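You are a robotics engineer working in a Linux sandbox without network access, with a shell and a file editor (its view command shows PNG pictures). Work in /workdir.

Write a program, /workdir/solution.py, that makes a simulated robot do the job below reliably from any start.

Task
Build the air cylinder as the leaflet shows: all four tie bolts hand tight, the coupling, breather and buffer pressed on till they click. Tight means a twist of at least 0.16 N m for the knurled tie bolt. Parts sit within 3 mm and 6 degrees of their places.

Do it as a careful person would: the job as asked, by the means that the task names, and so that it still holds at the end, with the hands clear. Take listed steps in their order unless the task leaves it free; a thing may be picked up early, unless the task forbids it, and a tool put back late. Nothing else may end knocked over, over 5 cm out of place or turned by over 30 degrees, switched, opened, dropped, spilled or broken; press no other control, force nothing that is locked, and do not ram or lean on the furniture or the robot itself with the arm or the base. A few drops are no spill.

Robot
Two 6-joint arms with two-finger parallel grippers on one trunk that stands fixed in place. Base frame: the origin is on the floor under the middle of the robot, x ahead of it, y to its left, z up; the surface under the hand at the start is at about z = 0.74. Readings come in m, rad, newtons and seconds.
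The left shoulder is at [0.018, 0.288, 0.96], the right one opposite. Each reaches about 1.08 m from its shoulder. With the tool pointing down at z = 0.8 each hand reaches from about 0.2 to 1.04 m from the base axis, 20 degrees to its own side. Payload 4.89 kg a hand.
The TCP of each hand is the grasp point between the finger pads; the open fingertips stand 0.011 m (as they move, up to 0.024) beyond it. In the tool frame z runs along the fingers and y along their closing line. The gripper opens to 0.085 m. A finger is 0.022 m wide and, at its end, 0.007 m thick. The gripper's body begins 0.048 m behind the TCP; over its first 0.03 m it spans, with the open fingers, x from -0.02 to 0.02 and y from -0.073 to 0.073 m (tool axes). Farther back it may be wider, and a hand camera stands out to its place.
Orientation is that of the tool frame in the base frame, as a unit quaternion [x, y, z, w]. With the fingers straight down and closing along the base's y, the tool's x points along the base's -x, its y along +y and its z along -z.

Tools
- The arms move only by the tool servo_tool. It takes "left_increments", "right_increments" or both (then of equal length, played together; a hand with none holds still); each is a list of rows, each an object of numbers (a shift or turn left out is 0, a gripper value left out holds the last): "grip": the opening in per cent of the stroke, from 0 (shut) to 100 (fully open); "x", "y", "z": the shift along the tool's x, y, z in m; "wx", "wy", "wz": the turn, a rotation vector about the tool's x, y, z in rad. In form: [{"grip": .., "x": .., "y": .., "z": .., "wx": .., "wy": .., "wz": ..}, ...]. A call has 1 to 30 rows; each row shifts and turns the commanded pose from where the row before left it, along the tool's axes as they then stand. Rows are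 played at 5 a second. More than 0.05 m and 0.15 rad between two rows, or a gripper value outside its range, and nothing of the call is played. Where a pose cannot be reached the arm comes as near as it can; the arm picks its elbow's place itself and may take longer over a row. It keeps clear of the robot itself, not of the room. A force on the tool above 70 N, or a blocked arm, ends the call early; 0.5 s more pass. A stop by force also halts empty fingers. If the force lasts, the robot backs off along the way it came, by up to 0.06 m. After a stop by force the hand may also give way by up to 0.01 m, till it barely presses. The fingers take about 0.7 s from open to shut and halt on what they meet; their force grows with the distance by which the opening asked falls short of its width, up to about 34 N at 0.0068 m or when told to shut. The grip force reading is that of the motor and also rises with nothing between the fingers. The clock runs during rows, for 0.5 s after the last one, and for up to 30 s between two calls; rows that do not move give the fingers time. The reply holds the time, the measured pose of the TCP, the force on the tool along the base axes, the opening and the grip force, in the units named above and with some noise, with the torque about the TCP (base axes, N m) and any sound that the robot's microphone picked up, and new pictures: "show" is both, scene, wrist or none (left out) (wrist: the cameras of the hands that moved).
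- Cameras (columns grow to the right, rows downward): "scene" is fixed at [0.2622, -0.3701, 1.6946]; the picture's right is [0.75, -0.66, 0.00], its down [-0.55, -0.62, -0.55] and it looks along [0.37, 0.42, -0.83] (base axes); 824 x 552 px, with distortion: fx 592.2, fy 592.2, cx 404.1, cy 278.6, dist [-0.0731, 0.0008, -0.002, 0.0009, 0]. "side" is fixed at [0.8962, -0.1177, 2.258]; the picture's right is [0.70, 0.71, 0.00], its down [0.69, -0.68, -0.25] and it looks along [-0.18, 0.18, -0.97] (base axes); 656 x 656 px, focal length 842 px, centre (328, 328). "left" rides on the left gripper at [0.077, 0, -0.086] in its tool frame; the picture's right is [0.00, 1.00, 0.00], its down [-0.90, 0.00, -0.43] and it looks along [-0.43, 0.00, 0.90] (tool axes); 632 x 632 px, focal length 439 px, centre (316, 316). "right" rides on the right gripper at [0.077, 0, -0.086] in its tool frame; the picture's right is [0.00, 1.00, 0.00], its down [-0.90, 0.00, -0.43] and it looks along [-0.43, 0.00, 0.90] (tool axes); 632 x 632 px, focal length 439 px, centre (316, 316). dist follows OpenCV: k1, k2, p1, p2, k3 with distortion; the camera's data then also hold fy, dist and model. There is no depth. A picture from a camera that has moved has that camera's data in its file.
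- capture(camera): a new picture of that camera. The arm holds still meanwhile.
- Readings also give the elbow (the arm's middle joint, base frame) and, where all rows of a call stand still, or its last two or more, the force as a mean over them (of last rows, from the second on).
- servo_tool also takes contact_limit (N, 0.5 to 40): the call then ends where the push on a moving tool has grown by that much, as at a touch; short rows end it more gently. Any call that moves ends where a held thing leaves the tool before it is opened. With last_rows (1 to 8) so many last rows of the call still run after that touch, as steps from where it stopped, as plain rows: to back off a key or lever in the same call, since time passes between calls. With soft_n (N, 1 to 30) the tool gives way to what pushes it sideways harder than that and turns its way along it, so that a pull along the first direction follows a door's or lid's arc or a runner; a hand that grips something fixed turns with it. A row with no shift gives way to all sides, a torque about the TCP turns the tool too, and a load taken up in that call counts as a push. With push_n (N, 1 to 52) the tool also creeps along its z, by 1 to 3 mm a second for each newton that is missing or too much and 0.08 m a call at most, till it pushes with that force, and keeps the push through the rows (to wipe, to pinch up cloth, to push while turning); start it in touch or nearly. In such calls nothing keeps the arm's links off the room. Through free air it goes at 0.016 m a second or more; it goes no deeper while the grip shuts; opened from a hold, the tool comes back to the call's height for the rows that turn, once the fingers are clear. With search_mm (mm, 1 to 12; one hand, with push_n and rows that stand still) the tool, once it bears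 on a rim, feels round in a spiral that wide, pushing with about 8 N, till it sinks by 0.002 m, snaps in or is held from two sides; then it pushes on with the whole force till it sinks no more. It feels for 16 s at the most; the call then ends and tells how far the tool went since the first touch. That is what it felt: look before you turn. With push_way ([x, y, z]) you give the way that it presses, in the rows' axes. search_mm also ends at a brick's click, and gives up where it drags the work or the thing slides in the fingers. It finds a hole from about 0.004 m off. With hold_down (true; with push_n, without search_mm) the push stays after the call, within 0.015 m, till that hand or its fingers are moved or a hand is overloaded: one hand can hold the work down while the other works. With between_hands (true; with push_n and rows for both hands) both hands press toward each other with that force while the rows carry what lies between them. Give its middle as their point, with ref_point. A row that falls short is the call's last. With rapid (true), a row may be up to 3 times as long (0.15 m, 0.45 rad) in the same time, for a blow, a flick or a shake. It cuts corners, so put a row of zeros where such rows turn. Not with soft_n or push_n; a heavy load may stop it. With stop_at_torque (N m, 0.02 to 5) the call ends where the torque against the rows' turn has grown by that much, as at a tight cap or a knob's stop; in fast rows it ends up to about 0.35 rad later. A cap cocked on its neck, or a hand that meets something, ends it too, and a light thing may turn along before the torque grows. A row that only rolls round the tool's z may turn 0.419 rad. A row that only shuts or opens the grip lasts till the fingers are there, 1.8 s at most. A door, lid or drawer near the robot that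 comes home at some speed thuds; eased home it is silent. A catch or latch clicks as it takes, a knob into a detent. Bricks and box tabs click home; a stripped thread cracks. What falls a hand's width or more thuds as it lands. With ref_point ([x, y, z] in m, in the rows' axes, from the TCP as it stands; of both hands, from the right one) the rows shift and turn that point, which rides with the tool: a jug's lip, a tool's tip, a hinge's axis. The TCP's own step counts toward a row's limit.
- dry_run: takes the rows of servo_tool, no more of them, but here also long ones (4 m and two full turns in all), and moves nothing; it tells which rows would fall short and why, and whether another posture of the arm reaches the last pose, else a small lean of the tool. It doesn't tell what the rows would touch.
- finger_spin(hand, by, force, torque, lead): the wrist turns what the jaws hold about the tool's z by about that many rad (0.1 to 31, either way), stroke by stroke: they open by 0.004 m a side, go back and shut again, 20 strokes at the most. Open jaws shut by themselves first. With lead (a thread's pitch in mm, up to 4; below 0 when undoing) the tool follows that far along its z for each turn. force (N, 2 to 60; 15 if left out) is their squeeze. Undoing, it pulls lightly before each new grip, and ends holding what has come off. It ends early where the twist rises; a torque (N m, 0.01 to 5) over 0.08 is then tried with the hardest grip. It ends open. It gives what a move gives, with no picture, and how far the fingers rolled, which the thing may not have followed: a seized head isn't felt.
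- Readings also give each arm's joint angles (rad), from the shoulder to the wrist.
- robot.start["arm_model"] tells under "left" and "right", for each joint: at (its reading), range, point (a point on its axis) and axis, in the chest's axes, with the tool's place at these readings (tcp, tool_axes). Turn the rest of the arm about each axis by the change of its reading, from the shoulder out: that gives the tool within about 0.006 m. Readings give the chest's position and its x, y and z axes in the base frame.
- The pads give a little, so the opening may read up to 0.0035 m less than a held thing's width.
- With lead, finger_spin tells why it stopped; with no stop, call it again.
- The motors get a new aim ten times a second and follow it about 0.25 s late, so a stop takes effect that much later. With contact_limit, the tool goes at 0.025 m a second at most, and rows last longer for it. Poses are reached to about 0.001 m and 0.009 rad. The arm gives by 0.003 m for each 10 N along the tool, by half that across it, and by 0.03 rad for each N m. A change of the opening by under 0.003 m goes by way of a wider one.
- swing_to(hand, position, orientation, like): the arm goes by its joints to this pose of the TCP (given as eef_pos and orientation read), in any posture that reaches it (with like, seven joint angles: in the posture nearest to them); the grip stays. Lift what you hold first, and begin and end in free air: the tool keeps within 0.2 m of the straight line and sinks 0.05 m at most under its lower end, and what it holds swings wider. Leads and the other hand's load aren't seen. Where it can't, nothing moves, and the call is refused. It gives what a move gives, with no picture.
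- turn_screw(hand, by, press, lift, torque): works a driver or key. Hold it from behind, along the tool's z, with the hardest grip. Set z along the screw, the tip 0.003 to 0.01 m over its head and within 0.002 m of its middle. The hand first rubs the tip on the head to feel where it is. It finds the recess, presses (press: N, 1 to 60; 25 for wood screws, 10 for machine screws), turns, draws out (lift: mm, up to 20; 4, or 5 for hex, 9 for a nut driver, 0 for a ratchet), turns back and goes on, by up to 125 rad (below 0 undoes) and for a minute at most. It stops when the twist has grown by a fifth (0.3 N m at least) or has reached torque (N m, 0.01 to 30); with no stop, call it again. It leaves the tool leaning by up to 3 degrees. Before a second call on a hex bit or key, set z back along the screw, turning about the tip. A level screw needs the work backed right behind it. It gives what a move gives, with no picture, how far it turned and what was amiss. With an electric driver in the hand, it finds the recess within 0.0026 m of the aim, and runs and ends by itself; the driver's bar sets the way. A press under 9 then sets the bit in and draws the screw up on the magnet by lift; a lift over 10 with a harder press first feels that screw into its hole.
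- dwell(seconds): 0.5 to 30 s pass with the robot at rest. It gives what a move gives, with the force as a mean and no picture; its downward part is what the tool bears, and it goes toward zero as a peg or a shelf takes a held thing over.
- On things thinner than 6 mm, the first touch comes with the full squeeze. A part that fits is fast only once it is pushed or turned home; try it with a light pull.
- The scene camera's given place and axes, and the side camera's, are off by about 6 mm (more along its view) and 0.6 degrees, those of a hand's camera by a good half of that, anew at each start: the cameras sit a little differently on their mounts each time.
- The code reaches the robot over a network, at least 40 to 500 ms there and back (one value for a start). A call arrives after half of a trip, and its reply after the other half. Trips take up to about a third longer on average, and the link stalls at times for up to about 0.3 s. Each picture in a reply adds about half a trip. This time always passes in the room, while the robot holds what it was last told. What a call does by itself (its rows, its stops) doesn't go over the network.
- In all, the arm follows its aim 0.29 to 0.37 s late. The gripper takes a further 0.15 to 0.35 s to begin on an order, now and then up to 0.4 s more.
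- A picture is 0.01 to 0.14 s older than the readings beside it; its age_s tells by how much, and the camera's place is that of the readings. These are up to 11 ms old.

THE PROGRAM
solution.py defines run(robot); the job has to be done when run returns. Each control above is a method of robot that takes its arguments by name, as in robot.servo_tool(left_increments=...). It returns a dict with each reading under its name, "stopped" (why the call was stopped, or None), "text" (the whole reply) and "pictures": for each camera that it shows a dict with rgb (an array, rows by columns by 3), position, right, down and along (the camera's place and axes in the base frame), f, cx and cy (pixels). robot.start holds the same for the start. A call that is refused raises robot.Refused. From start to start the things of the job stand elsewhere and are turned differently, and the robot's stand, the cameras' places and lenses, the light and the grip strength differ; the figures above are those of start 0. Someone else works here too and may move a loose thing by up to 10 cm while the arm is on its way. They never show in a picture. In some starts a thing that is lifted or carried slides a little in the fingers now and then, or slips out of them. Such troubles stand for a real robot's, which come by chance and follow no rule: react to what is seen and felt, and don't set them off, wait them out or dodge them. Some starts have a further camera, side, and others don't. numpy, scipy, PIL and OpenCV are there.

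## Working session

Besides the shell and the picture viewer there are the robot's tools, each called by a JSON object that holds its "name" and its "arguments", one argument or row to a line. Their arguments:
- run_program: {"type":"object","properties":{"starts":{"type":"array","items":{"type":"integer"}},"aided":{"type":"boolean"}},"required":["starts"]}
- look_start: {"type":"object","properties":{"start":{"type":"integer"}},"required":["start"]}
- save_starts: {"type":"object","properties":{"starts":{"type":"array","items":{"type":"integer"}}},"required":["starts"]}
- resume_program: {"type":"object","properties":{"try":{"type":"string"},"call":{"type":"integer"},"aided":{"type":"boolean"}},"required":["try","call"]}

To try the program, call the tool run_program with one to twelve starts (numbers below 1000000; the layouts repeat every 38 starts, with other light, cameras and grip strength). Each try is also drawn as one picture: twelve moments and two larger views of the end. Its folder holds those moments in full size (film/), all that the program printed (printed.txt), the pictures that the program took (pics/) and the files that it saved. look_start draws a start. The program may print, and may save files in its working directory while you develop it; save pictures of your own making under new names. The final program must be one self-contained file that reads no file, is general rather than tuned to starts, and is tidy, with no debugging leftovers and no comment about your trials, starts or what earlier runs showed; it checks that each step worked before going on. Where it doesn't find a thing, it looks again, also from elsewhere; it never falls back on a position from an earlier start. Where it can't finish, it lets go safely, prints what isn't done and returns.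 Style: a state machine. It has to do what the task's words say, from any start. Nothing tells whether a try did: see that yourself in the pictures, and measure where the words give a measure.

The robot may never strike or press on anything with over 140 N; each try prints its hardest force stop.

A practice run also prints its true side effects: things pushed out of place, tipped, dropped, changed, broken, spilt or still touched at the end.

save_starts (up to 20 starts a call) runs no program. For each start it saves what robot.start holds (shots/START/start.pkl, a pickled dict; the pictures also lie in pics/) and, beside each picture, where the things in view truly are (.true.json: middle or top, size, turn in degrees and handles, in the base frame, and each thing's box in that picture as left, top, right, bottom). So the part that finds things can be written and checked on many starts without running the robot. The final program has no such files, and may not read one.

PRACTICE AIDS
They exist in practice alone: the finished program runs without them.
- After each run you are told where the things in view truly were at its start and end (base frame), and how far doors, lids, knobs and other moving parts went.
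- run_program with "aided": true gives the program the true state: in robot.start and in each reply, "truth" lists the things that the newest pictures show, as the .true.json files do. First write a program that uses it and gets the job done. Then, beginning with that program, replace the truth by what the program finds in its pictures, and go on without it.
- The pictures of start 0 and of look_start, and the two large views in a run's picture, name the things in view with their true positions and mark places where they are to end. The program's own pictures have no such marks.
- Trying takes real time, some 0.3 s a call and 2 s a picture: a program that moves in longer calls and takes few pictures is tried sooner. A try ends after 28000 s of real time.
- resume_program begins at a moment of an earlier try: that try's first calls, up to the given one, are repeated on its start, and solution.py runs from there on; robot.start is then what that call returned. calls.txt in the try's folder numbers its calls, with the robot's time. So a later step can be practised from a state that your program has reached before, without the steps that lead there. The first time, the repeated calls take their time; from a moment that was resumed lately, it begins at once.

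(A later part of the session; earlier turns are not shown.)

```bash
cd /workdir && cat src/e_bench.py
```

```text
# ---------------------------------------------------------------- the bench

TALLEST = 118.0             # the height of the tallest part that stands free
HEADINGS = {'base': range(0, 360, 10), 'head': range(0, 360, 10), 'leaflet': range(-45, 46, 5),
            'board': range(-90, 90, 4), 'stand': range(-90, 90, 4)}
PERCHES = {'ring': ('board', 24), 'bolt': ('stand', 6)}     # the holders of parts, and how high they hold them
FALLEN = {'coupling': 93, 'barrel': 90, 'piston': 99, 'tube': 90, 'spring': 90, 'bush': 72, 'bolt': 86,
          'breather': 92, 'buffer': 90}                     # the pitch at which a part lies on its side
SHAFTS = {'bolt': ((22, 124), (5.6, 88), (5.6, 55)),        # widths and heights at which long parts can be pinched
          'piston': ((11.8, 40), (11.8, 70), (11.8, 100))}
TOP_HEAVY = {'bush': 17.4, 'coupling': 14.8}                # parts that may land on their heads, and their widths then


def resting(kind, pitch=0.0, heading=0.0, height=0.0):
    """The frame of a thing that rests over the origin, pitched over by an angle."""
    thing = Thing(kind, frame(turn=(0, 0, heading)) @ frame(turn=(0, pitch, 0)))
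    under = np.append(thing.skin.mean(axis=0)[:2], thing.bottom) if pitch else 0
    return frame((TABLE + height) * UP - under) @ thing.frame


class Relief:
    """The heights of the things on the table as a grid, with a margin round each of them."""

    ORIGIN, CELL, CELLS, MARGIN = np.array([400.0, -900.0]), 4.0, (260, 450), 16.0

    def __init__(self, points):
        self.heights = np.full(self.CELLS, TABLE)
        np.maximum.at(self.heights, self.cells(points), points[:, 2])
        width = 2 * int(self.MARGIN / self.CELL) + 1
        self.heights = cv2.dilate(self.heights, cv2.getStructuringElement(cv2.MORPH_ELLIPSE, (width, width)))

    def cells(self, points):
        cells = ((points[..., :2] - self.ORIGIN) / self.CELL).astype(int).clip(0, np.array(self.CELLS) - 1)
        return cells[..., 0], cells[..., 1]

    def lift(self, points, floor):
        """How far each set of points has to rise, or may sink, to keep the margin over all things and a floor."""
        return (self.heights[self.cells(points)].clip(floor) - points[..., 2]).max(axis=-1) + self.MARGIN


class Bench:
    """What is known to stand on the table, and looking and moving among it."""

    def __init__(self, robot):
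        self.arms = Arm(robot, 'left'), Arm(robot, 'right')
        self.things = []
        self.area = np.array([[540.0, -500.0], [1250.0, 500.0]])
        self.failed_grips = []

    def partner(self, arm):
        return self.arms[arm is self.arms[0]]

    def nearest_arm(self, point):
        return min(self.arms, key=lambda arm: norm(point - arm.shoulder))

    def look(self, arm):
        reply = arm.servo([{}], show='wrist')
        return View(reply['pictures'][arm.side], arm, self.arms)

    def measure_table(self, views):
        """Finds how far the table top is seen to reach to the front and to the sides."""
        maps = [likeness(view.image, 'table') for view in views]
        top, count = TopView.average(views, maps, [], TABLE)
        table = (top > 0.5) & (count > 0.5)
        column, row = ((np.array([850, 0]) - TopView.ORIGIN) / TopView.CELL).astype(int)
        rows = table[:, column - 110:column + 110].mean(axis=1) > 0.15
        columns = table[row - 180:row + 180].mean(axis=0) > 0.15
        rows[[0, -1]] = columns[0] = False
        self.area[:, 1] = TopView.CELL * np.array([-rows[row::-1].argmin(), rows[row:].argmin()])
        self.area[0, 0] = 850 - TopView.CELL * columns[column::-1].argmin()
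        for arm, edge in zip(self.arms, self.area[::-1, 1]):
            arm.side_room = max(arm.side_room, abs(edge) + 35)

    @staticmethod
    def nearest_views(views, spot):
        near = [view for view in views if view.inside(view.project(spot), -30)]
        return sorted(near, key=lambda view: norm(view.frame[:3, 3] - spot))[:6]

    def follow(self, thing, views, doubt, least=SEEN):
        """Moves a resting thing to where the views show it nearby, if they do. Tells how well they do."""
        before, axes = thing.frame, frame(thing.middle, (0, 0, bearing(thing.frame[:3, 2])))
        if lying(before):
            spread = (doubt, doubt, 0.3, 0, 1, 100 * doubt / np.ptp(thing.corners @ before[:3, 2]))
        else:
            spread = (doubt, doubt, 0, 0, 0, min(doubt, 4) * (thing.kind in HEADINGS))
        score = fit(thing, self.nearest_views(views, thing.middle), self.things, spread, axes)
        if score < least:
            thing.frame = before
        return score

    def gone(self, thing, view):
        """Tells whether a view that ought to show a thing plainly does not."""
        others = [other for other in self.things if other is not thing]
        return (view.inside(view.project(thing.corners), 20).all() and view.scale(thing.middle) > 0.9
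                and len(view.filling(thing, others)) > 80
                and fit(Thing(thing.kind, thing.frame), [view], others, (2, 2, 0, 0, 0, 0)) < SEEN / 2)

    def exposed(self, thing, views):
        """Tells whether at least half of a thing would show in one of the views."""
        return any(view.inside(view.project(thing.middle))
                   and len(view.filling(thing, self.things)) > len(view.filling(thing, [])) / 2 for view in views)

    def search(self, kind, views, pitch=0.0, height=0.0, area=None, count=5):
        """Things of a kind that the views show resting in one way, apart from the known ones, as (score, thing)."""
        headings = HEADINGS.get(kind, range(0, 360, 6 if kind in SHAFTS else 15) if pitch % 180 else [0])
        rests = [resting(kind, pitch, heading, height) for heading in headings]
        area = self.area if area is None else area
        if np.ptp(area, axis=0).max() < 300:
            views = self.nearest_views(views, np.append(area.mean(axis=0), TABLE + height))
        doubt = 7 if kind == 'piston' else 3 + 0.12 * np.ptp(SHAPES[kind][0].corners[:, 2])
        found = []
        for strength, frames in guesses(kind, rests, views, self.things, area, count):
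            things = [Thing(kind, place) for place in frames]
            if pitch % 180:
                near = self.nearest_views(views, things[0].middle)[:3]
                things.sort(key=lambda thing: -filling(thing, near, self.things))
            scores = [self.follow(thing, views, doubt, HINT) for thing in things[:4]]
            best = things[np.argmax(scores)]
            found.append((max(max(scores) * self.plausibility(best), SEEN * strength), best))
        return sorted((entry for entry in found if entry[0] > HINT), key=lambda entry: -entry[0])

    def candidates(self, kind, views, thorough, area=None):
        """Things of a kind that the views show as they were laid out or, if thorough, also as they may have fallen."""
        area = self.area if area is None else area
        _, perch = PERCHES.get(kind, (None, 0))
        ways = [(0, perch, area)]
        if thorough and any(step.kind == kind for step in STEPS):
            levels = [(0, area)]
            for thing in self.things:
                for solid in thing.solids:
                    if thing.kind in ('base', 'board', 'stand', 'head') and solid.radius > 21.5:
                        corners = apply(thing.frame, solid.corners)
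                        patch = np.array([corners.min(axis=0), corners.max(axis=0)])
                        levels.append((patch[1, 2] - TABLE, (patch[:, :2] + [[-15], [15]]).clip(*area)))
            pitches = {FALLEN[kind]} if kind == 'bolt' else {0, FALLEN.get(kind, 0), 180 * (kind in TOP_HEAVY)}
            ways += [(pitch, height, patch) for pitch in pitches for height, patch in levels
                     if (pitch, height) != (0, perch) and np.ptp(patch, axis=0).min() > 10]
        found = []
        for pitch, height, patch in ways:
            count = 2 if np.ptp(patch, axis=0).min() < 300 else 3 if kind in HEADINGS else 6
            found += self.search(kind, views, pitch, height, patch, count)
        return [(score, thing) for score, thing in found
                if self.exposed(thing if score > SEEN else Thing(kind, thing.frame, thing.solids[:1]), views)]

    def plausibility(self, thing, shift=(0, 0, 0)):
        """1 for a thing that has room at its place or beside it, and the less the deeper it reaches into others."""
        holder = PERCHES.get(thing.kind, (None, 0))[0] if lean(thing.frame) < 8 else None
        moved = Thing(thing.kind, frame(shift) @ thing.frame)
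        depths = [max(other.depth(moved.skin), moved.depth(other.skin)) for other in self.things
                  if other is not thing and other.kind != holder and norm(other.middle - thing.middle) < 400]
        return float(np.interp(max([TABLE - thing.bottom, *depths]), (3, 7), (1, 0.3)))

    def untangle(self, score, seed, views):
        """Tries a candidate in all attitudes about its most striking solid, and gives any that is clearly better."""
        length = norm(seed.corners - seed.middle, axis=1).max()
        count = int(np.clip(length ** 2 / 50, 50, 300))
        turns = [(137.5 * i, np.degrees(np.arccos(1 - (2 * i + 1) / count)), 37 * i) for i in range(count)]
        turns = Rotation.from_euler('ZYZ', turns, degrees=True).as_matrix() if score < SURE or length < 60 else ()
        things = [Thing(seed.kind, frame(seed.middle, turn) @ frame(-seed.solids[0].middle)) for turn in turns]
        found = [(0, thing) for thing in (Thing(seed.kind, seed.frame), *things) if thing.bottom > TABLE - 35]
        near = [other for other in self.things if norm(other.middle - seed.middle) < 250]
        for doubt, keep in ((4, 8), (2.5, 3), (1, 1)):
            spread = np.repeat((doubt, 20 * doubt / np.sqrt(count)), 3)
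            found = [(fit(thing, views, near, spread, frame(thing.middle)) * self.plausibility(thing), thing)
                     for _, thing in found]
            found = sorted(found, key=lambda entry: -entry[0])[:keep]
        merit, best = found[0]
        best.frame = frame(max(0, TABLE - best.bottom) * UP) @ best.frame
        return (merit, best) if merit > score + 0.06 else (score, seed)

    def obstacles(self, ignored, hand=None):
        """Points on all things but one, and on an arm's open hand."""
        things = [thing for thing in self.things if thing is not ignored]
        if hand:
            things.append(hand_thing(hand.frame, STROKE))
        return np.vstack([np.zeros((0, 3)), *(thing.skin for thing in things)])

    def routes(self, arm, goal, step):
        """Straight and bowed paths to a pose. An empty hand passes over all loose parts; a held part stays low."""
        relief = Relief(self.obstacles(arm.held))
        aside = np.cross(UP, (goal - arm.aim)[:3])
        aside /= max(norm(aside), 200)
        for *bows, hanging in itertools.product((0, 70, -70, 140, -140), (0, 70, -70, 140, -140), (False, True)):
            corners = np.linspace(arm.aim, goal, 6)[[0, 1, 4, 5]]
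            corners[1:3, :3] += np.outer(bows, aside)
            if hanging:
                corners[1:3, 3:] = (arm.aim[3], 0, 0), (goal[3], 0, 0)
            poses = arm.between(corners, step)
            least = np.where(norm((poses - goal)[:, :2], axis=1) < 120, goal[2], 0) if arm.held else poses[:, 2].copy()
            for _ in range(25):
                lift = relief.lift(arm.body(poses), TABLE if arm.held else TABLE + TALLEST)
                poses[:, 2] = maximum_filter1d(poses[:, 2] + lift, 3).clip(least)
                beyond = ~arm.reaches(poses, spare=1)
                beyond[:4] &= arm.reaches(arm.aim, spare=-1) | arm.stretched(poses[:4], 1)
                if not beyond.any():
                    yield np.array([arm.aim, *poses, goal])
                    break
                inward = (600, arm.sign * 250) - poses[beyond, :2]
                poses[beyond, :2] += 6 * inward / norm(inward, axis=1, keepdims=True)

    def route(self, arm, goal, step):
        """A path that keeps off the other arm. With a part in the fingers, the lowest that keeps off the edges."""
        def risk(path):
            margins = np.minimum(path[:, :2] - self.area[0], self.area[1] - path[:, :2]).min(axis=1)
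            drops = path[:, 2] - path[0, 2] + np.interp(margins, (30, 70, 220), (600, 200, 70))
            return arm.lengths(path) @ (drops[1:] + drops[:-1]).clip(40)

        def room(poses):
            gaps = [arm.clearance(pose, arm.gap, other, arm.held)[0] for pose in poses]
            return min(*gaps, *arm.elbow_room(np.array(poses), self.partner(arm)))

        other = hand_thing(self.partner(arm).frame, STROKE).skin
        paths = self.routes(arm, goal, step)
        for path in sorted(paths, key=risk) if arm.held else paths:
            if room(arm.between(path, 25)) > min(12, room([arm.aim, goal]) - 2):
                return path[1:]
        raise Trouble(f'the {arm.side} arm has no clear way')

    def travel(self, arm, goal, ease=True):
        """Takes a hand to a pose. An arm that was stopped on its last way feels its way."""
        step, care = 26 if arm.held else 40, {'contact_limit': 8} if arm.wary else {}
        arrived = arm.move(*self.route(arm, np.array(goal, float), step), step=step, ease=ease, **care)
        arm.check_hold()
        arm.wary = not arrived
        if not arrived:
            raise Trouble(f'the {arm.side} arm was stopped on its way')

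    def park(self, arm):
        if norm(arm.aim - arm.rest) > 20:
            self.travel(arm, arm.rest, ease=False)

    def make_way(self, arm):
        """Parks the other arm; if this one is in its way, this one first."""
        try:
            self.park(self.partner(arm))
        except Trouble:
            self.park(arm)
            self.park(self.partner(arm))

    def park_all(self):
        for arm in sorted(self.arms, key=lambda each: -each.pose[2]):
            if not arm.held:
                self.park(arm)

    def view_poses(self, arm, target, azimuth, elevation, distance, part=None):
        """Clear poses from which an arm's camera sees a point on a part or on the cylinder, nearest the wish first."""
        changes = np.array(list(itertools.product(range(-70, 71, 10), range(-30, 31, 6), (-30, 0, 30, 70, 120, 200))))
        changes = changes[np.argsort(norm(changes / (14, 8, 45), axis=1), kind='stable')]
        azimuths, elevations, distances = (changes + (azimuth, elevation, distance)).T
        sight = np.degrees(np.arccos(arm.mount[2, 2]))
        poses = np.zeros((len(changes), 6))
        poses[:, 3], poses[:, 4] = azimuths, 90 - sight - elevations
        cameras = tool_frame(poses) @ arm.mount
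        eyes = target - cameras[:, :3, 2] * distances[:, None]
        poses[:, :3] = eyes - cameras[:, :3, 3]
        usable = arm.reaches(poses, spare=6) & (arm.elbow_room(poses, self.partner(arm)) > 25)
        usable &= (elevations > 14) & (elevations < 95)
        obstacles = self.obstacles(None, self.partner(arm))
        afar = self.obstacles(part, self.partner(arm)) - target
        afar = afar[norm(afar, axis=1) > 35 if part else norm(afar[:, :2], axis=1) > 70]
        for pose, eye in zip(poses[usable], eyes[usable]):
            line = eye - target
            nearest = np.outer((afar @ line / (line @ line)).clip(0, 1), line)
            if norm(afar - nearest, axis=1).min() > 14 and all(
                    arm.clearance(raised(pose, height), STROKE, obstacles).min() > 25 for height in (0, 60, 120, 180)):
                yield pose

    def look_at(self, arm, target, azimuth, elevation, distance, part=None):
        """Takes a picture of a point; the azimuth is that of the line of sight."""
        wish = arm, target, azimuth, elevation, distance
        pose = next(itertools.chain(self.view_poses(*wish, part), self.view_poses(*wish)), None)
        if pose is None:
            raise Trouble(f'the {arm.side} camera has no view')
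        self.travel(arm, pose)
        arm.clear_view()
        return self.look(arm)


# ---------------------------------------------------------------- planning a grip

AZIMUTHS = np.arange(-210.0, 211.0, 10.0)
RELEASE = 4.0       # how much wider than a part the fingers open to let it go


@dataclass(eq=False)
class Grip:
    """A way to hold a part: the point at a height on its axis lies at a point between the pads."""

    width: float
    height: float
    point: tuple            # in the tool's axes, from the middle of the fingertips
    tilt: float             # of the hand from the part's axis; with a turn, from the vertical
    awkwardness: float
    hold: float = 0.0       # height of the fingertips over the part's foot
    turn: float = None      # of the hand from the heading of a part that stays on its side
    opening: float = 10.0   # how much wider than the part the fingers open to take it
    roll: float = 0.0
    skew: float = 0.0       # by how much the closing fingers swivel the part

    @classmethod
    def over_end(cls, width, tilt, hold, room=np.inf, opening=10.0):
        """From the part's top. For a part on its side, the fingertips go no more than some room below its axis."""
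        inset = min(0.35 * abs(tilt), 6, room / np.cos(np.radians(tilt)) - 11)
        height = hold + (11 - inset) * np.sin(np.radians(abs(tilt)))
        awkwardness = abs(tilt) * (3 if 0 < hold < 1 else 1)
        return cls(width, height, (np.sign(tilt) * inset, 0, 0), tilt, awkwardness, hold, opening=opening)

    def worse(self, awkwardness):
        return replace(self, awkwardness=self.awkwardness + awkwardness)

    def like(self, other):
        return (self.width, self.turn) == (other.width, other.turn) and abs(self.tilt - other.tilt) < 10

    def azimuths(self, place):
        return bearing(place[:3, 2]) + (self.turn or 0) + np.arange(-360, 361, 180) if lying(place) else AZIMUTHS

    def poses(self, place, azimuths):
        """The hand's poses for the part at a place."""
        azimuths = np.asarray(azimuths, float)
        axis = place[:3, 2] if self.turn is None else UP
        ahead = axis[0] * np.cos(np.radians(azimuths)) + axis[1] * np.sin(np.radians(azimuths))
        poses = np.zeros((*azimuths.shape, 6))
        poses[..., 3], poses[..., 4] = azimuths, wrap(self.tilt - np.degrees(np.arctan2(ahead, axis[2])))
        poses[..., 5] = self.roll
        offsets = tool_frame(poses)[..., :3, :3] @ (self.point + fingertip(self.width) * UP)
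        poses[..., :3] = apply(place, (0, 0, self.height)) - offsets
        return poses

    def costs(self, arm, place, azimuths, rise, extra, obstacles):
        """How tight it is to come down on a part at each azimuth; infinite where the hand can't."""
        poses = self.poses(place, azimuths)
        costs = np.full(len(poses), np.inf)
        for index in np.flatnonzero(arm.reaches(poses) & arm.reaches(raised(poses, rise))):
            pose, lowest = poses[index], lowest_tip(poses[index], self.width)
            near = obstacles[obstacles[:, 2] > lowest - 0.3]
            rooms = [arm.clearance(raised(pose, up), self.width + extra, near) for up in (0, 25, 55)]
            room, height = np.min(rooms, axis=0)
            if room > 0.8 and min(height, lowest - TABLE) > 0.4:
                costs[index] = 60 / min(room, 15)
        return costs


def upright_grips(step, part):
    """The grips with which a part that stands or lies can be held upright."""
    if lying(part.frame):
        room = apply(part.frame, (0, 0, step.waist + 8))[2] - part.bottom - 1.5
        return [Grip.over_end(step.width, tilt, step.waist, room) for tilt in (30, 35, 40, 45, -45, 52, -52, 60, -60)]
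    hold = max(step.hold, 0.7) if part.foot[2] < TABLE + 22 else step.hold
    roomy = [Grip.over_end(step.width, tilt, hold, opening=16) for tilt in range(0, 56, 5)]
    narrow = [Grip.over_end(step.width, tilt, hold, opening=6).worse(50) for tilt in range(-40, 49, 8)]
    return roomy + narrow


def laying_grips(step, part):
    """The grips with which a part that lies or stands on its head can be laid down somewhere else."""
    length = np.ptp(part.corners @ part.frame[:3, 2])
    if inverted(part.frame):
        width, room = TOP_HEAVY.get(step.kind, step.width), np.ptp(part.corners[:, 0]) / 2 - 1.5
        grips = [Grip.over_end(width, tilt, 0, room) for tilt in (30, 35, 40, 45, -45)]
        return [replace(grip, tilt=grip.tilt + 180, height=0.67 * length - grip.height) for grip in grips]
    holds = [(width, height, 0, 0) for width, height in SHAFTS.get(step.kind, [(step.width, 0.7 * length)])]
    if length < 60:
        holds += [(length, length / 2, 90, offset) for offset in (-4, 4)]
    grips, laid = [], Thing(step.kind, resting(step.kind, FALLEN[step.kind]))
    for hold, tilt, roll, skew in itertools.product(holds, (0, 15, -15, 30, -30, 42), (0, 15, -15), (0, 25, -25)):
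        width, height, turn, offset = hold
        opening = 18 if skew else 8
        sine, cosine = np.sin(np.radians(tilt)), np.cos(np.radians(tilt))
        room = min(11, *(apply(thing.frame, (0, 0, height))[2] - thing.bottom - 1.3 for thing in (part, laid)))
        room -= ((width + opening) / 2 + 7.5) * np.sin(np.radians(abs(roll)))
        if room > 3 + 3 * abs(sine) and not (roll and turn):
            point = (-offset, 0, (abs(sine) * 11 + sine * offset - room) / cosine)
            awkwardness = abs(tilt) + turn / 4 + 2 * abs(roll) + 2 * abs(skew) + 6 * max(0, 6 - room)
            grips.append(Grip(width, height, point, tilt, awkwardness, 0, turn, opening, roll, skew))
    return grips


@dataclass
class Transfer:
    """A plan for taking a part to its seat, or to a spot on the table from where it can go on."""

    arm: Arm
    grip: Grip
    pick_azimuth: float
    place_azimuth: float
    goal: np.ndarray
    final: bool


def plan_transfer(bench, step, part, obstacles, grips, places, final=False):
    """Chooses the arm, the grip and the azimuths for taking a part to the first of some places that it can get to."""
    @functools.cache
    def picking(grip, arm):
        starts, away = grip.azimuths(part.frame) + grip.skew, part.foot - arm.shoulder
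        costs = grip.costs(arm, part.frame, starts, 65, grip.opening, obstacles)
        return grip.awkwardness + costs + 0.03 * np.abs(starts - bearing(away)) + 0.01 * norm(away)

    grips = [grip.worse(25 * sum(map(grip.like, bench.failed_grips))) for grip in grips]
    options = list(itertools.product(sorted(grips, key=lambda grip: grip.awkwardness), bench.arms))
    if all(np.isinf(picking(*option)).all() for option in options):
        return None
    best, least = None, np.inf
    for place in places:
        axis = 2 if lying(place) else 1
        turn = wrap(bearing(place[:3, axis]) - bearing(part.frame[:3, axis]))
        for grip, arm in options:
            if grip.awkwardness > least or picking(grip, arm).min() >= least:
                continue
            starts, ends = grip.azimuths(part.frame), grip.azimuths(place) + turn % 10 * (step.kind == 'head')
            goal = frame((0, 0, final * max(0, step.floor - grip.hold - step.seat))) @ place
            rise = TABLE + step.gates[0][0] + 22 - goal[2, 3] if final else 65
            placing = grip.costs(arm, goal, ends, rise, RELEASE if final else grip.opening, obstacles)
            costs = picking(grip, arm)[:, None] + placing + 0.06 * np.abs(ends + arm.sign * 20)
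            if step.kind == 'head' or grip.turn is not None:
                costs[np.abs(wrap(ends - starts[:, None] - turn)) > (1 if grip.turn is None else 90)] = np.inf
            if costs.min() < least:
                pick, put = np.unravel_index(costs.argmin(), costs.shape)
                best, least = Transfer(arm, grip, starts[pick] + grip.skew, ends[put], goal, final), costs.min()
        if best:
            break
    return best


def free_spots(bench, part, obstacles):
    """A few roomy spots on the table, near a part and well within reach."""
    spots = lattice((bench.area[0, 0] + 75, -400), (900, 400), 15)
    merits = np.minimum(cKDTree(obstacles[:, :2]).query(spots)[0], 90) - 0.05 * np.abs(spots[:, 1])
    merits -= 0.04 * norm(spots - part.middle[:2], axis=1) + 0.2 * (bench.area[0, 0] + 200 - spots[:, 0]).clip(0)
    for _ in range(8):
        spot = spots[merits.argmax()]
        merits[norm(spots - spot, axis=1) < 70] = -np.inf
        yield frame((*spot, 0))


def plan_next_transfer(bench, step, part, seat):
    """Plans to take a part straight to its seat, else to stand it on a free spot, else to lay it down handily."""
    obstacles = bench.obstacles(part)
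    spots = list(free_spots(bench, part, obstacles))

    def onward(thing):
        plan = functools.partial(plan_transfer, bench, step, thing, obstacles, upright_grips(step, thing))
        if step.kind == 'bolt':
            return plan([seat], final=True)
        turns = (0, 60, -60, 120, -120) if step.kind == 'head' else [0]
        direct = None if lying(thing.frame) else plan([seat], final=True)
        return direct or plan(spot @ resting(step.kind, 0, turn) for spot in spots for turn in turns)

    def handy_places():
        for spot, heading in itertools.product(spots, (110, -110, 70, -70, 140, -140, 180, 40, -40)):
            laid = Thing(step.kind, spot @ resting(step.kind, FALLEN[step.kind], heading))
            if cKDTree(laid.skin).query(obstacles, distance_upper_bound=25)[0].min() > 20 and onward(laid):
                yield spot @ resting(step.kind, 88, heading) if inverted(part.frame) else laid.frame

    transfer = None if inverted(part.frame) else onward(part)
    if transfer is None and lean(part.frame) > 35 and step.kind in FALLEN:
        transfer = plan_transfer(bench, step, part, obstacles, laying_grips(step, part), handy_places())
    return transfer


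def plan_push(bench, part):
    """Plans to push a part toward more room with the shut fingertips: the arm, and its first and last pose."""
    skin, obstacles = part.skin, bench.obstacles(part)
    obstacles = obstacles[norm(obstacles - part.middle, axis=1) < 200 + 2 * (obstacles[:, 2] - TABLE)]
    tree, centre = cKDTree(obstacles[obstacles[:, 2] > part.bottom + 1]), (skin.min(axis=0) + skin.max(axis=0)) / 2

    def room(shift):
        return tree.query(skin + shift, distance_upper_bound=40)[0].min(initial=40)

    def slides(shift):
        return all(bench.plausibility(part, share * shift) > 0.95 for share in (0.2, 0.4, 0.7, 1))

    def clear(arm, pose, points):
        points = points[points[:, 2] > lowest_tip(pose, 0) - 0.5]
        return all(arm.clearance(raised(pose, up), 0, points).min() > 1.2 for up in (0, 12, 30, 55))

    def touches():
        shaft = np.outer((0, 30, -30, -50), part.frame[:3, 2])
        offsets = shaft if part.kind in SHAFTS else [(0, 0, 0), *6 * compass[::6]]
        levels = part.bottom + 1.5, max(part.top - 6, part.bottom + 2)
        for level, offset, *turn, arm in itertools.product(
                levels, offsets, range(-180, 180, 15), (0, 20, 35, 50, -30, -50), (0, 35, -35), bench.arms):
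            pose = np.array([0.0, 0, 0, *turn])
            pose[:3] = centre + offset - apply(tool_frame(pose), (11 * np.sign(pose[4]), 0, fingertip(0)))
            pose = raised(pose, level + abs(pose[5]) / 8 - lowest_tip(pose, 0))
            if arm.reaches(pose) and not clear(arm, pose, skin) and clear(arm, pose, obstacles):
                yield arm, pose, 3 * level + norm(offset) + abs(pose[4]) + 2 * abs(pose[5])

    compass = Rotation.from_rotvec(np.outer(range(0, 360, 15), UP), degrees=True).apply((1, 0, 0))
    shifts, options = filter(slides, np.vstack([45 * compass, 25 * compass])), list(touches())
    for shift in sorted(shifts, key=lambda shift: 0.4 * abs(centre[0] + shift[0] - 820) - room(shift) - norm(shift)):
        way = np.r_[shift, 0, 0, 0]
        options.sort(key=lambda option: option[2] + abs(wrap(4 * (option[1][3] - bearing(shift)))) / 2)
        for arm, pose, _ in options[:200]:
            starts = pose - np.outer(np.arange(7, 60, 2), way / norm(way))
            behind = (start for start, inner in zip(starts[1:], starts) if clear(arm, inner, skin))
            for start in itertools.islice(behind, 1):
                poses = np.linspace(start, start + way, 4)
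                reached = arm.reaches(np.vstack([poses, raised(poses, 65)])).all()
                if reached and all(clear(arm, each, obstacles) for each in poses):
                    return arm, poses[0], poses[-1]
    return None


def plan_turning(bench, step, place):
    """The arm, the grip and the range of azimuths for turning a bolt in long strokes."""
    for tilt in range(0, 41, 4):
        grip = Grip.over_end(step.width, tilt, step.hold)
        arm = bench.nearest_arm(place[:3, 3])
        azimuths = AZIMUTHS + round(bearing(place[:3, 3] - arm.shoulder))
        fine = np.r_[False, arm.reaches(raised(grip.poses(place, azimuths), 25)), False]
        middle = len(fine) // 2
        last, first = middle + fine[middle:].argmin() - 2, middle - fine[middle::-1].argmin()
        if last - first >= 11:
            return arm, grip, azimuths[last], azimuths[first]
    raise Trouble('a tie bolt is out of reach')
```

```bash
cd /workdir && cat src/c_vision.py; cat dev/wrap.py
```

```text
# ---------------------------------------------------------------- seeing

HINT, SEEN, SURE = 0.08, 0.25, 0.4      # scores of a fit: worth a closer look, seen, and beyond doubt
FAINTNESS = {'spring': 1.5, 'piston': 1.2, 'tube behind glass': 2}      # evens out the scores of weak outlines


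def camera_frame(picture):
    axes = Rotation.from_matrix(np.array([picture['right'], picture['down'], picture['along']]).T)
    return frame(1000 * np.array(picture['position']), axes.as_matrix())


def balanced(rgb):
    """The picture divided by the colour and the smooth shading of the table top in it."""
    image = cv2.GaussianBlur(rgb.astype(np.float32), (0, 0), 0.6) + 1
    small = cv2.resize(image, (79, 79), interpolation=cv2.INTER_AREA)
    light = small.mean(axis=2)
    bright = light > 0.68 * np.percentile(light[:60], 95)
    tint = small / light[..., None]
    white = np.median(tint[bright], axis=0)
    table = (bright & (np.abs(tint - white).max(axis=2) < 0.06)).astype(np.float32) + 1e-3
    for _ in range(3):
        shading = cv2.GaussianBlur(light * table, (0, 0), 9) / cv2.GaussianBlur(table, (0, 0), 9)
        shading = np.maximum(shading, 0.75 * np.median(light[bright]))
        table = np.where(light > 0.95 * shading, table, np.float32(1e-3))
    return image / (cv2.resize(shading, image.shape[1::-1])[..., None] * white)


def likeness(colours, paint):
    """How well each colour of an image fits a paint, from 0 to 1."""
    hue, saturation, value = np.moveaxis(cv2.cvtColor(colours, cv2.COLOR_RGB2HSV), 2, 0)
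    hues, saturations, values = PAINTS[paint]
    misses = ((np.abs(wrap(hue - sum(hues) / 2)) - (hues[1] - hues[0]) / 2) / 5,
              np.maximum(saturations[0] - saturation, saturation - saturations[1]) / 0.07,
              np.maximum(values[0] - value, value - values[1]) / 0.06)
    return np.exp(-sum(np.maximum(miss, 0) ** 2 for miss in misses))


@dataclass
class Edges:
    """Points of a thing's outline, each with the edges that the picture has across it."""

    points: np.ndarray
    pixels: np.ndarray
    normals: np.ndarray
    pulls: np.ndarray       # pixels along the normal for each mm that the point moves
    weights: np.ndarray
    offsets: np.ndarray     # pixels along the normal to each edge
    strengths: np.ndarray

    @staticmethod
    def join(parts):
        return Edges(*map(np.concatenate, zip(*(vars(part).values() for part in parts))))

    def closeness(self, shifts, tolerance):
        return self.strengths / (1 + ((self.offsets - shifts[..., None]) / np.float32(tolerance)) ** 2) ** 2

    def matches(self, shifts, tolerance):
        """For each shifted point, the offset of its best edge and how good that is."""
        closeness = self.closeness(shifts, tolerance)
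        return self.offsets[np.arange(len(closeness)), closeness.argmax(axis=1)], closeness.max(axis=1) * self.weights


class View:
    """A picture of a hand's camera, with the hands as they stood."""

    def __init__(self, picture, arm, arms):
        self.arm = arm
        self.tool = frame(arm.frame[:3, 3], (camera_frame(picture) @ inv(arm.nominal_mount))[:3, :3])
        self.focal, self.centre = picture['f'], np.array([picture['cx'], picture['cy']]) - 0.5
        self.image = balanced(picture['rgb'])
        self.size = np.array(self.image.shape[1::-1])
        self.layers = {}
        self.hands = [hand_thing(each.frame, each.gap) for each in arms]

    @property
    def frame(self):
        return self.tool @ self.arm.mount

    def project(self, points):
        local = apply(inv(self.frame), points)
        return self.focal * local[..., :2] / np.maximum(local[..., 2:], 1) + self.centre

    def inside(self, pixels, margin=4):
        return ((pixels > margin) & (pixels < self.size - 1 - margin)).all(axis=-1)

    def scale(self, point):
        """Pixels per mm at a point."""
        return self.focal / max(apply(inv(self.frame), point)[2], 50)

    def cast(self, pixels, things, above=-np.inf):
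        """For each pixel the number of the solid seen above a height, counting through things and hands; else -1."""
        camera = self.frame
        rays = np.column_stack([(pixels - self.centre) / self.focal, np.ones(len(pixels))]) @ camera[:3, :3].T
        rays /= norm(rays, axis=1, keepdims=True)
        distances = [(camera[2, 3] - above) / np.maximum(-rays[:, 2], 1e-3)]
        for thing in (*things, *self.hands):
            origin, local = apply(inv(thing.frame), camera[:3, 3]), rays @ thing.frame[:3, :3]
            distances += [solid.hit(origin, local) for solid in thing.solids]
        return np.argmin(distances, axis=0) - 1

    def uncovered(self, things, height):
        """A mask of the pixels where neither the hands nor these things hide a level plane."""
        grid = np.moveaxis(np.mgrid[1.5:self.size[1]:4, 1.5:self.size[0]:4][::-1], 0, 2)
        free = (self.cast(grid.reshape(-1, 2), things, height) < 0).reshape(grid.shape[:2]).astype(np.float32)
        return cv2.resize(cv2.erode(free, np.ones((3, 3))), tuple(self.size))

    def layer(self, thing):
        """The image in which a thing stands out: for the spring, fine stripes are filled in with red."""
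        if thing.solids[0].paint != 'coil':
            return self.image
        width = 2 * int(np.clip(2.2 * self.scale(thing.middle), 2, 14)) + 1
        if width not in self.layers:
            disc, grey = cv2.getStructuringElement(cv2.MORPH_ELLIPSE, (width, width)), self.image[..., 1].copy()
            light, dark = (cv2.morphologyEx(grey, way, disc) for way in (cv2.MORPH_CLOSE, cv2.MORPH_OPEN))
            dimmed = light * (0.8 - 0.2 * np.tanh((0.89 - dark / light) / 0.05))
            self.layers[width] = cv2.GaussianBlur(cv2.merge([light, dimmed, dimmed]), (0, 0), 0.8)
        return self.layers[width]

    def outline(self, thing):
        """Points round each solid as seen from here, their outward normals, and the solids' numbers."""
        points, normals, owners = [], [], []
        for number, solid in enumerate(thing.solids):
            corners = apply(thing.frame, solid.corners)
            flat = self.project(corners)
            first = cv2.convexHull(flat.astype(np.float32), returnPoints=False)[:, 0]
            second = np.roll(first, -1)
            sides = flat[second] - flat[first]
            lengths = norm(sides, axis=1) + 1e-9
            ends = np.cumsum(lengths)
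            along = np.arange(0, ends[-1], max(2.5, ends[-1] / 90))
            side = np.searchsorted(ends, along)
            share = ((ends[side] - along) / lengths[side])[:, None]
            points.append(share * corners[first[side]] + (1 - share) * corners[second[side]])
            normals.append(sides[side, ::-1] * (1, -1) / lengths[side, None])
            owners.append(np.full(len(side), number))
        return map(np.concatenate, (points, normals, owners))

    def trace(self, thing, others, reach):
        """The visible outline of a thing with the edges within some pixels of it, or None."""
        points, normals, owners = self.outline(thing)
        pixels = self.project(points)
        if not self.inside(pixels).any():
            return None
        paints = np.array([s.paint for each in (thing, *others, *self.hands) for s in each.solids] + ['none'])
        either_side = np.vstack([pixels - 0.8 * normals, pixels + 2 * normals])
        inner, outer = np.split(self.cast(either_side, [thing, *others]), 2)
        seen = self.inside(pixels) & (inner == owners) & (outer != owners)
        if seen.sum() < 6:
            return None
        points, pixels, normals = points[seen], pixels[seen], normals[seen]
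        inner, outer = paints[inner[seen]], paints[outer[seen]]
        offsets, strengths = find_edges(self.layer(thing), pixels, normals, inner, inner != outer, reach)
        local = apply(inv(self.frame), points)
        pulls = np.column_stack([normals * self.focal, -(normals * (pixels - self.centre)).sum(axis=1)]) / local[:, 2:]
        weights = np.where((inner == outer) | (inner == 'any'), 0.5, 1.0)
        return Edges(points, pixels, normals, pulls @ self.frame[:3, :3].T, weights, offsets, strengths)

    def filling(self, thing, others, ignored='any'):
        """How well the pixels that should show a thing have its colours, one paint aside."""
        flat = self.project(thing.corners)
        lines = np.linspace(*np.clip([flat.min(axis=0), flat.max(axis=0)], 0, self.size - 1), 22)
        pixels = np.dstack(np.meshgrid(*lines.T)).reshape(-1, 2).round().astype(int)
        shown = self.cast(pixels, [thing, *others])
        colours = self.layer(thing)[pixels[:, 1], pixels[:, 0]][None]
        return np.concatenate([likeness(colours, solid.paint)[0, shown == number]
                               for number, solid in enumerate(thing.solids) if solid.paint not in ('any', ignored)])


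def find_edges(image, pixels, normals, paints, bordered, reach):
    """The four best edges along each normal. An edge is good if it is sharp and a paint ends at it."""
    steps = np.arange(-np.ceil(reach) - 2, np.ceil(reach) + 2.1, 0.5)
    lines = pixels[:, None] + steps[:, None] * normals[:, None]
    beside = (normals[:, ::-1] * (1, -1))[:, None]
    colours = sum(cv2.remap(image, (lines + k * beside).astype(np.float32), None, cv2.INTER_CUBIC,
                            borderMode=cv2.BORDER_REPLICATE) for k in (-1, 0, 1)).clip(0) / 3
    tones = np.sqrt(colours + 0.3)
    slope = norm(tones[:, 2:] - tones[:, :-2], axis=2)
    before, here, after = slope[:, 2:-4], slope[:, 3:-3], slope[:, 4:-2]
    like = np.ones(colours.shape[:2], np.float32)
    for paint in set(paints) - {'any'}:
        like[paints == paint] = likeness(colours[paints == paint], paint)
    ending = 1 - 0.55 * like[:, 8:] * (bordered & (paints != 'any'))[:, None]
    strength = ((here >= before) & (here > after)) * here ** 2 / (here ** 2 + 0.025 ** 2)
    strength = strength * (0.25 + 0.75 * like[:, :-8]) * ending
    offset = steps[4:-4] + (0.25 * (before - after) / np.minimum(before - 2 * here + after, -1e-6)).clip(-1, 1)
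    best = np.argsort(-strength, axis=1)[:, :4]
    return (np.take_along_axis(values, best, axis=1).astype(np.float32) for values in (offset, strength))


def trace_all(thing, views, others, reach_mm):
    traces = [view.trace(thing, others, min(3 + reach_mm * view.scale(thing.middle), 45)) for view in views]
    traces = [trace for trace in traces if trace]
    return Edges.join(traces) if traces else None


def filling(thing, views, others, ignored='any'):
    return np.concatenate([view.filling(thing, others, ignored) for view in views] + [[0.4]]).mean()


def best_step(edges, effect, taken, widths):
    """The step that puts an outline on its edges: a narrowing random search, then least squares.

    Steps count in standard deviations; effect holds the pixels that each one moves each point.
    """
    random = np.random.default_rng(0)
    trials = np.zeros((1, effect.shape[1]))
    typical = np.sqrt((effect ** 2).sum(axis=1).mean())
    for width in widths:
        scatter = width * random.normal(size=(400, effect.shape[1]))
        trials = np.vstack([trials, trials[random.integers(len(trials), size=400)] + scatter])
        closeness = edges.closeness((trials @ effect.T).astype(np.float32), max(1.5, 0.5 * width * typical))
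        merit = closeness.max(axis=2) @ edges.weights - 0.5 * ((trials + taken) ** 2).sum(axis=1)
        trials = trials[np.argsort(-merit)[:12]]
    step = trials[0]
    for _ in range(6):
        offsets, weights = edges.matches(effect @ step, 1.5)
        step = np.linalg.solve(effect.T * weights @ effect + np.eye(len(step)), effect.T @ (weights * offsets) - taken)
    return step


def fit(thing, views, others, spread, axes=None):
    """Moves a thing to where the views show it and tells how well they do, from 0 to 1.

    The spread is the doubt about its shift along and its turn about the axes of a frame.
    """
    spread = np.array(spread, float)
    axes = frame(thing.foot) if axes is None else axes
    others = [other for other in others if other is not thing]
    taken = np.zeros(6)
    corners = apply(inv(axes), thing.corners)
    doubt = np.hypot(spread[:3].max(), norm(np.cross(np.radians(spread[3:]), corners), axis=1).max())
    for reach, widths in ((2.2 * doubt, (1, 0.45, 0.2, 0.08)), (0.3 * doubt, (0.1,)), (0, ())):
        edges = trace_all(thing, views, others, reach)
        if edges is None:
            return 0.0
        pulls = edges.pulls @ axes[:3, :3]
        effect = np.hstack([pulls, np.radians(np.cross(apply(inv(axes), edges.points), pulls))]) * spread
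        step = best_step(edges, effect, taken, widths)
        taken += step
        moved = axes @ frame(*np.split(step * spread, 2))
        thing.frame = moved @ inv(axes) @ thing.frame
        axes = frame(moved[:3, 3], axes[:3, :3])
    support = edges.matches(effect @ step, 2.0)[1].sum() / (edges.weights.sum() + 4)
    return float(FAINTNESS.get(thing.kind, 1) * support * np.sqrt(filling(thing, views, others, 'polished')))


def fit_either(thing, views, others, narrow, wide, axes):
    """Fits a thing within a narrow spread, unless it fits clearly better within a wide one."""
    others = [other for other in others if other is not thing]
    rival = Thing(thing.kind, thing.frame)
    if fit(rival, views, others, wide, axes) > max(SEEN, fit(thing, views, others, narrow, axes)) + 0.07:
        thing.frame = rival.frame


def turn_to_vent(head, views):
    """Gives the head that quarter turn with which its vent is seen best."""
    def support(place):
        edges = trace_all(Thing('vent', place), views, [], 0)
        return edges.matches(np.zeros(len(edges.points)), 2.5)[1].mean() if edges else 0

    head.frame = max((head.frame @ frame(turn=(0, 0, turn)) for turn in (0, 90, 180, 270)), key=support)


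def turn_to_socket(buffer, views, others):
    """Turns the buffer over if the views show its dark socket in its top, or none in its foot."""
    circle = Rotation.from_rotvec(np.outer(range(0, 360, 15), UP), degrees=True).apply((1, 0, 0))
    votes = 0
    for view, (height, outward) in itertools.product(views, ((0, -1), (16, 1))):
        eye = apply(inv(buffer.frame), view.frame[:3, 3]) - height * UP
        facing = outward * eye[2] / norm(eye)
        pixels = view.project(apply(buffer.frame, [3 * circle, 8.5 * circle] + height * UP)).astype(np.float32)
        if facing > 0.25 and view.inside(pixels).all() and (view.cast(pixels[0], [buffer, *others]) == 0).all():
            middle, rim = np.median(cv2.remap(view.image, pixels, None, cv2.INTER_LINEAR), axis=(1, 2))
            votes += outward * facing ** 2 * np.clip(0.75 - middle / rim, -0.25, 0.25)
    if votes > 0:
        buffer.turn_over()


class TopView:
    """The bench from above, as a grid that the views are drawn onto."""

    ORIGIN, CELL, CELLS = np.array([500.0, -900.0]), 2.0, (420, 900)

    @classmethod
    def average(cls, views, images, things, height):
        """The mean of the images on a level plane where no thing hides it, and how many of them show each cell."""
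        plane = np.array([[cls.CELL, 0, cls.ORIGIN[0]], [0, cls.CELL, cls.ORIGIN[1]], [0, 0, height], [0, 0, 1]])
        total = np.zeros((*cls.CELLS[::-1], 2), np.float32)
        rows, columns = np.ogrid[:cls.CELLS[1], :cls.CELLS[0]]
        for view, image in zip(views, images):
            mask = view.uncovered(things, height)
            lens = np.array([[view.focal, 0, view.centre[0]], [0, view.focal, view.centre[1]], [0, 0, 1]])
            warp = lens @ (inv(view.frame) @ plane)[:3]
            depth = warp[2, 0] * columns + warp[2, 1] * rows + warp[2, 2]
            drawn = cv2.warpPerspective(np.dstack([image * mask, mask]), warp, cls.CELLS,
                                        flags=cv2.INTER_LINEAR | cv2.WARP_INVERSE_MAP)
            total += drawn * ((depth > 40) & (depth < 650))[..., None]
        return total[..., 0] / (total[..., 1] + 0.3), total[..., 1]

    @classmethod
    def shape(cls, solid, place):
        """A solid's outline from above, in cells from its middle."""
        flat = ((solid.corners - solid.middle) @ place[:3, :3].T)[:, :2] / cls.CELL
        return cv2.convexHull(flat.round().astype(np.int32))

    @classmethod
    def footprint(cls, solid, place, fringe):
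        """A filter that answers to a patch of a solid's shape with nothing like it beyond a fringe."""
        shape = cls.shape(solid, place)
        half = int(np.abs(shape).max()) + 10
        beside = np.ones((2 * half + 1, 2 * half + 1), np.uint8)
        cv2.fillConvexPoly(beside, shape + half, 0)
        away = cls.CELL * cv2.distanceTransform(beside, cv2.DIST_L2, 5)
        patch, border = away <= fringe / 2, (away > fringe) & (away <= fringe + 10)
        return patch / patch.sum() - 0.7 * border / border.sum()


def colour_map(kind, views, others, height):
    """A top view of where a thing's main colour shows at a height."""
    layers = [view.layer(Thing(kind, frame(apply(view.frame, (0, 0, view.frame[2, 3] - height))))) for view in views]
    return TopView.average(views, [likeness(layer, SHAPES[kind][0].paint) for layer in layers], others, height)[0]


def contrast_map(views, others, height):
    """A top view of sharp contrast away from known outlines: it tells bare steel from the shadows on the table."""
    steps = [cv2.morphologyEx(view.image.max(axis=2), cv2.MORPH_GRADIENT, np.ones((7, 7))) for view in views]
    top = TopView.average(views, [(step / 0.15 - 1).clip(0, 1) for step in steps], others, height)[0]
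    rims = [((other.corners[:, :2] - TopView.ORIGIN) / TopView.CELL).astype(np.int32) for other in others]
    return cv2.polylines(top, [cv2.convexHull(rim) for rim in rims], True, 0, 12)


def guesses(kind, rests, views, others, area, count):
    """The spots at which a thing's most striking solid shows: how strongly, and the rests there, best first."""
    rod = kind == 'piston' and lying(rests[0])
    solid = SHAPES[kind][-1 if rod else 0]
    height = apply(rests[0], solid.middle)[2]
    if rod:
        top, fringe = contrast_map(views, others, height), 5
    elif kind == 'piston':
        top, fringe = (contrast_map(views, others, height) + colour_map(kind, views, others, height)) / 2, 13
    else:
        top, fringe = colour_map(kind, views, others, height), 0
    low, high = (np.clip((corner - TopView.ORIGIN) / TopView.CELL, 0, TopView.CELLS).astype(int) for corner in area)
    top = np.pad(top, 80)[low[1]:high[1] + 160, low[0]:high[0] + 160]
    answers = np.array([cv2.filter2D(top, -1, TopView.footprint(solid, rest, fringe)) for rest in rests])
    answers = answers[:, 80:-80, 80:-80]
    best = answers.max(axis=0)
    found, least = [], max(0.06, 0.35 * best.max())
    for _ in range(count):
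        _, value, _, cell = cv2.minMaxLoc(best)
        if value < least:
            break
        ranked = [rests[index] for index in np.argsort(-answers[:, cell[1], cell[0]])]
        shape = TopView.shape(solid, ranked[0]) + np.int32(cell)
        cv2.polylines(cv2.fillConvexPoly(best, shape, 0), [shape], True, 0, 10)
        spot = TopView.ORIGIN + TopView.CELL * (low + cell)
        found.append((value, [frame((*spot - apply(rest, solid.middle)[:2], 0)) @ rest for rest in ranked]))
    return found


def calibrate(base, views, others):
    """Finds how the hand cameras sit on their mounts, together with the base's place, from views of it."""
    arms = list(dict.fromkeys(view.arm for view in views))
    start = base.frame

    def sightings(view, thing):
        edges = view.trace(thing, others, 3)
        if edges is None:
            return []
        offsets, weights = edges.matches(np.zeros(len(edges.points)), 2.0)
        targets = edges.pixels + edges.normals * offsets[:, None]
        return [(view, apply(inv(thing.frame), edges.points), targets, edges.normals * np.sqrt(weights)[:, None])]

    def misses(values):
        base.frame = start @ frame((*values[:2], 0), (0, 0, values[2]))
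        for arm, error in zip(arms, values[3:].reshape(-1, 2, 3)):
            arm.mount = arm.nominal_mount @ frame(*error)
        return np.concatenate([((view.project(apply(base.frame, points)) - targets) * normals).sum(axis=1)
                               for view, points, targets, normals in seen] + [0.1 * values[3:]])

    seen = []
    for view in views:
        single = Thing('base', start)
        if fit(single, [view], others, (5, 5, 5, 0.4, 0.4, 1.5)) > 0.3:
            seen += sightings(view, single)
    values = np.zeros(3 + 6 * len(arms))
    for _ in range(3):
        values = least_squares(misses, values, loss='soft_l1', f_scale=0.3).x
        misses(values)
        seen = [sighting for view in views for sighting in sightings(view, base)]
    return min(fit(base, [view for view in views if view.arm is arm], others, np.zeros(6)) for arm in arms)




# ======== development harness ========
import pickle,traceback,time as _time
np.set_printoptions(suppress=True,precision=1,linewidth=220)
_LOG=open('log.txt','w',buffering=1); _S=dict(n=0,t=0,truth=[],quiet=0,state=''); _REC=dict(views={},fits=[])
LIMIT=4500
def _log(*a): print(*a,file=_LOG)
_servo=Arm.servo
def servo(self,rows,**k):
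    if _time.time()-_S['t0']>LIMIT: raise SystemError('watchdog')
    _S['n']+=1; r=_servo(self,rows,**k); _S['t']=r['t']
    if _S['state']=='tighten' and self.gap<24 and 'wz' in rows[0]: print(f'{self.twist:.2f}'.replace('0.',''),end=' ',file=_LOG)
    if k.get('show'): _S['truth']=r.get('truth') or []
    ex=[x[:110] for x in r['text'].split('\n') if not x.startswith(('left_','right_','chest','t:','picture')) and 'allow a turn' not in x and '.png' not in x]
    if ex or set(k)-{'show'} or rows[0].get('grip')==0:
        _log(f"   #{_S['n']} {self.side[0]}",{a:b for a,b in k.items() if a!='push_way'},self.pose,'F',self.force,f'T{self.twist:.2f} gap {self.gap:.1f}',*ex)
    return r
Arm.servo=servo
_vi=View.__init__
def vi(self,p,arm,arms):
    _vi(self,p,arm,arms); self.n=_S['n']; self.truth=_S['truth']
    _REC['views'][self.n]=dict(side=arm.side,tool=self.tool,mount=arm.mount,hands=[(a.frame,a.gap) for a in arms],truth=self.truth,state=_S['state'])
View.__init__=vi
def _err(thing,views):
    c=thing.corners; c=(c.min(0)+c.max(0))/2
    T=[t for v in views[::-1] for t in v.truth if t['name'].split()[-1]==thing.kind]
    if not T: return ''
    t=min(T,key=lambda t:norm(np.array(t['centre'])*1000-c)); return f"ERR {c-np.array(t['centre'])*1000} tilt {t['tilt']}"+(f" yaw {wrap(bearing(thing.frame[:3,0])-t['yaw']-90):.1f}" if thing.kind=='head' else '')
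_fit=fit
def fit(thing,views,others,spread,*a,**k):
    f0=thing.frame; s=_fit(thing,views,others,spread,*a,**k)
    if not _S['quiet']:
        _REC['fits'].append(dict(kind=thing.kind,f0=f0,f1=thing.frame,spread=spread,axes=a,score=s,views=[v.n for v in views],others=[(o.kind,o.frame) for o in others if o is not thing],state=_S['state']))
        if (thing.kind!='base' and _S['state'] not in('inspect','take_stock')) or s<(0.45 if thing.kind=='base' else 0.2) or thing.kind=='base' and norm((thing.frame-f0)[:3,3])>0.9: _log(f"   fit{len(_REC['fits'])-1} {thing.kind} {s:.2f} at {thing.foot} d {(thing.frame-f0)[:3,3]} lean {lean(thing.frame):.1f}",_err(thing,views))
    return s
def _quiet(f,show=None):
    def g(*a,**k):
        _S['quiet']+=1
        try: r=f(*a,**k)
        finally: _S['quiet']-=1
        if show: show(r,*a,**k)
        return r
    return g
calibrate=_quiet(calibrate,lambda r,b,v,o:_log(f'   cal {r:.2f}',b.foot,_err(b,v)))
Bench.search=_quiet(Bench.search)
Bench.candidates=_quiet(Bench.candidates,lambda r,b,kind,v,*a,**k:_log('   cand',kind,*[f'{s:.2f} {t.foot.round()} L{lean(t.frame):.0f} {_err(t,v)};' for s,t in sorted(r,key=lambda e:-e[0])[:5 if kind=='bolt' else 2]]))
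_ttv=turn_to_vent
def turn_to_vent(h,v):
    E=[trace_all(Thing('vent',h.frame@frame(turn=(0,0,t))),v,[],0) for t in(0,90,180,270)]
    _ttv(h,v); _log('   vent',*[f'{e.matches(np.zeros(len(e.points)),2.5)[1].mean():.2f}' if e else '-' for e in E],_err(h,v))
_STATES=[n for n,f in vars(Job).items() if callable(f) and f.__code__.co_argcount==1 and n not in('run','accept') and not n.startswith('_')]
def _state(name):
    f=getattr(Job,name)
    def g(self):
        _S['state']=name; kind=self.step.kind if self.step else ''
        if name!='choose': _log(f"{name.upper()} {kind} #{_S['n']} t={_S['t']:.0f}")
        if name in('choose','run_down','tighten','recover','insert','after_slip','examine','set_down','verify') and not __import__('os').path.exists(f"job_{_S['n']}.pkl"):
            rb=self.robot; V=self.views; self.views=[]; self.robot=None
            for a in self.bench.arms: a.robot=None
            _dump(self,f"job_{_S['n']}.pkl",name); self.robot=rb; self.views=V
            for a in self.bench.arms: a.robot=rb
        try: r=f(self)
        except Exception as e: _log('!! TROUBLE',repr(e) if isinstance(e,Trouble) else traceback.format_exc()); raise
        if name=='approach' and self.plan: p=self.plan; _log('   plan',p.arm.side,p.grip.tilt,round(p.pick_azimuth),round(p.place_azimuth),'' if p.final else f'RELAY {p.goal[:3,3]} {lean(p.goal):.0f}')
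        return r
    g.__name__=name; setattr(Job,name,g)
_CL={c.__name__:c for c in(Job,Bench,Arm,Thing,Step,Grip,Transfer)}
class _P(pickle.Pickler):
    def persistent_id(s,o):
        if isinstance(o,type) and o.__name__ in _CL: return o.__name__
        if isinstance(o,list): return next(('S'+k for k,v in SHAPES.items() if v is o),None)
        if isinstance(o,Step) and o in STEPS: return 'T%d'%STEPS.index(o)
class _U(pickle.Unpickler):
    def persistent_load(s,i): return _CL.get(i) or (SHAPES[i[1:]] if i[0]=='S' else STEPS[int(i[1:])])
def _dump(job,f,name):
    with open(f,'wb') as o: _P(o).dump((job,name))
for _n in _STATES: _state(_n)
def run(robot):
    try:
        P=robot.start['pictures']
        for k in('left','right'): P.setdefault(k,P.get('left') or P.get('right'))
        job=Job(robot); _S['t0']=_time.time()
        if RESUME:
            import io,base64
            old,name=_U(io.BytesIO(base64.b64decode(RESUME[1]))).load(); vars(job).update(vars(old)); job.robot=robot; _S['n']=RESUME[0]
            for a in job.bench.arms: a.robot=robot
            def first(): del job.survey; return getattr(job,name)
            job.survey=first
        if 'HOOK' in globals(): HOOK(job)
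        job.run()
    except Exception: _log(traceback.format_exc()); raise
    finally: pickle.dump(_REC,open('rec.pkl','wb'))
Bench.untangle=_quiet(Bench.untangle,lambda r,b,s,seed,v:_log(f'   untangle {s:.2f}>{r[0]:.2f}',r[1].foot.round(),f'L{lean(r[1].frame):.0f}',_err(r[1],v)))
```

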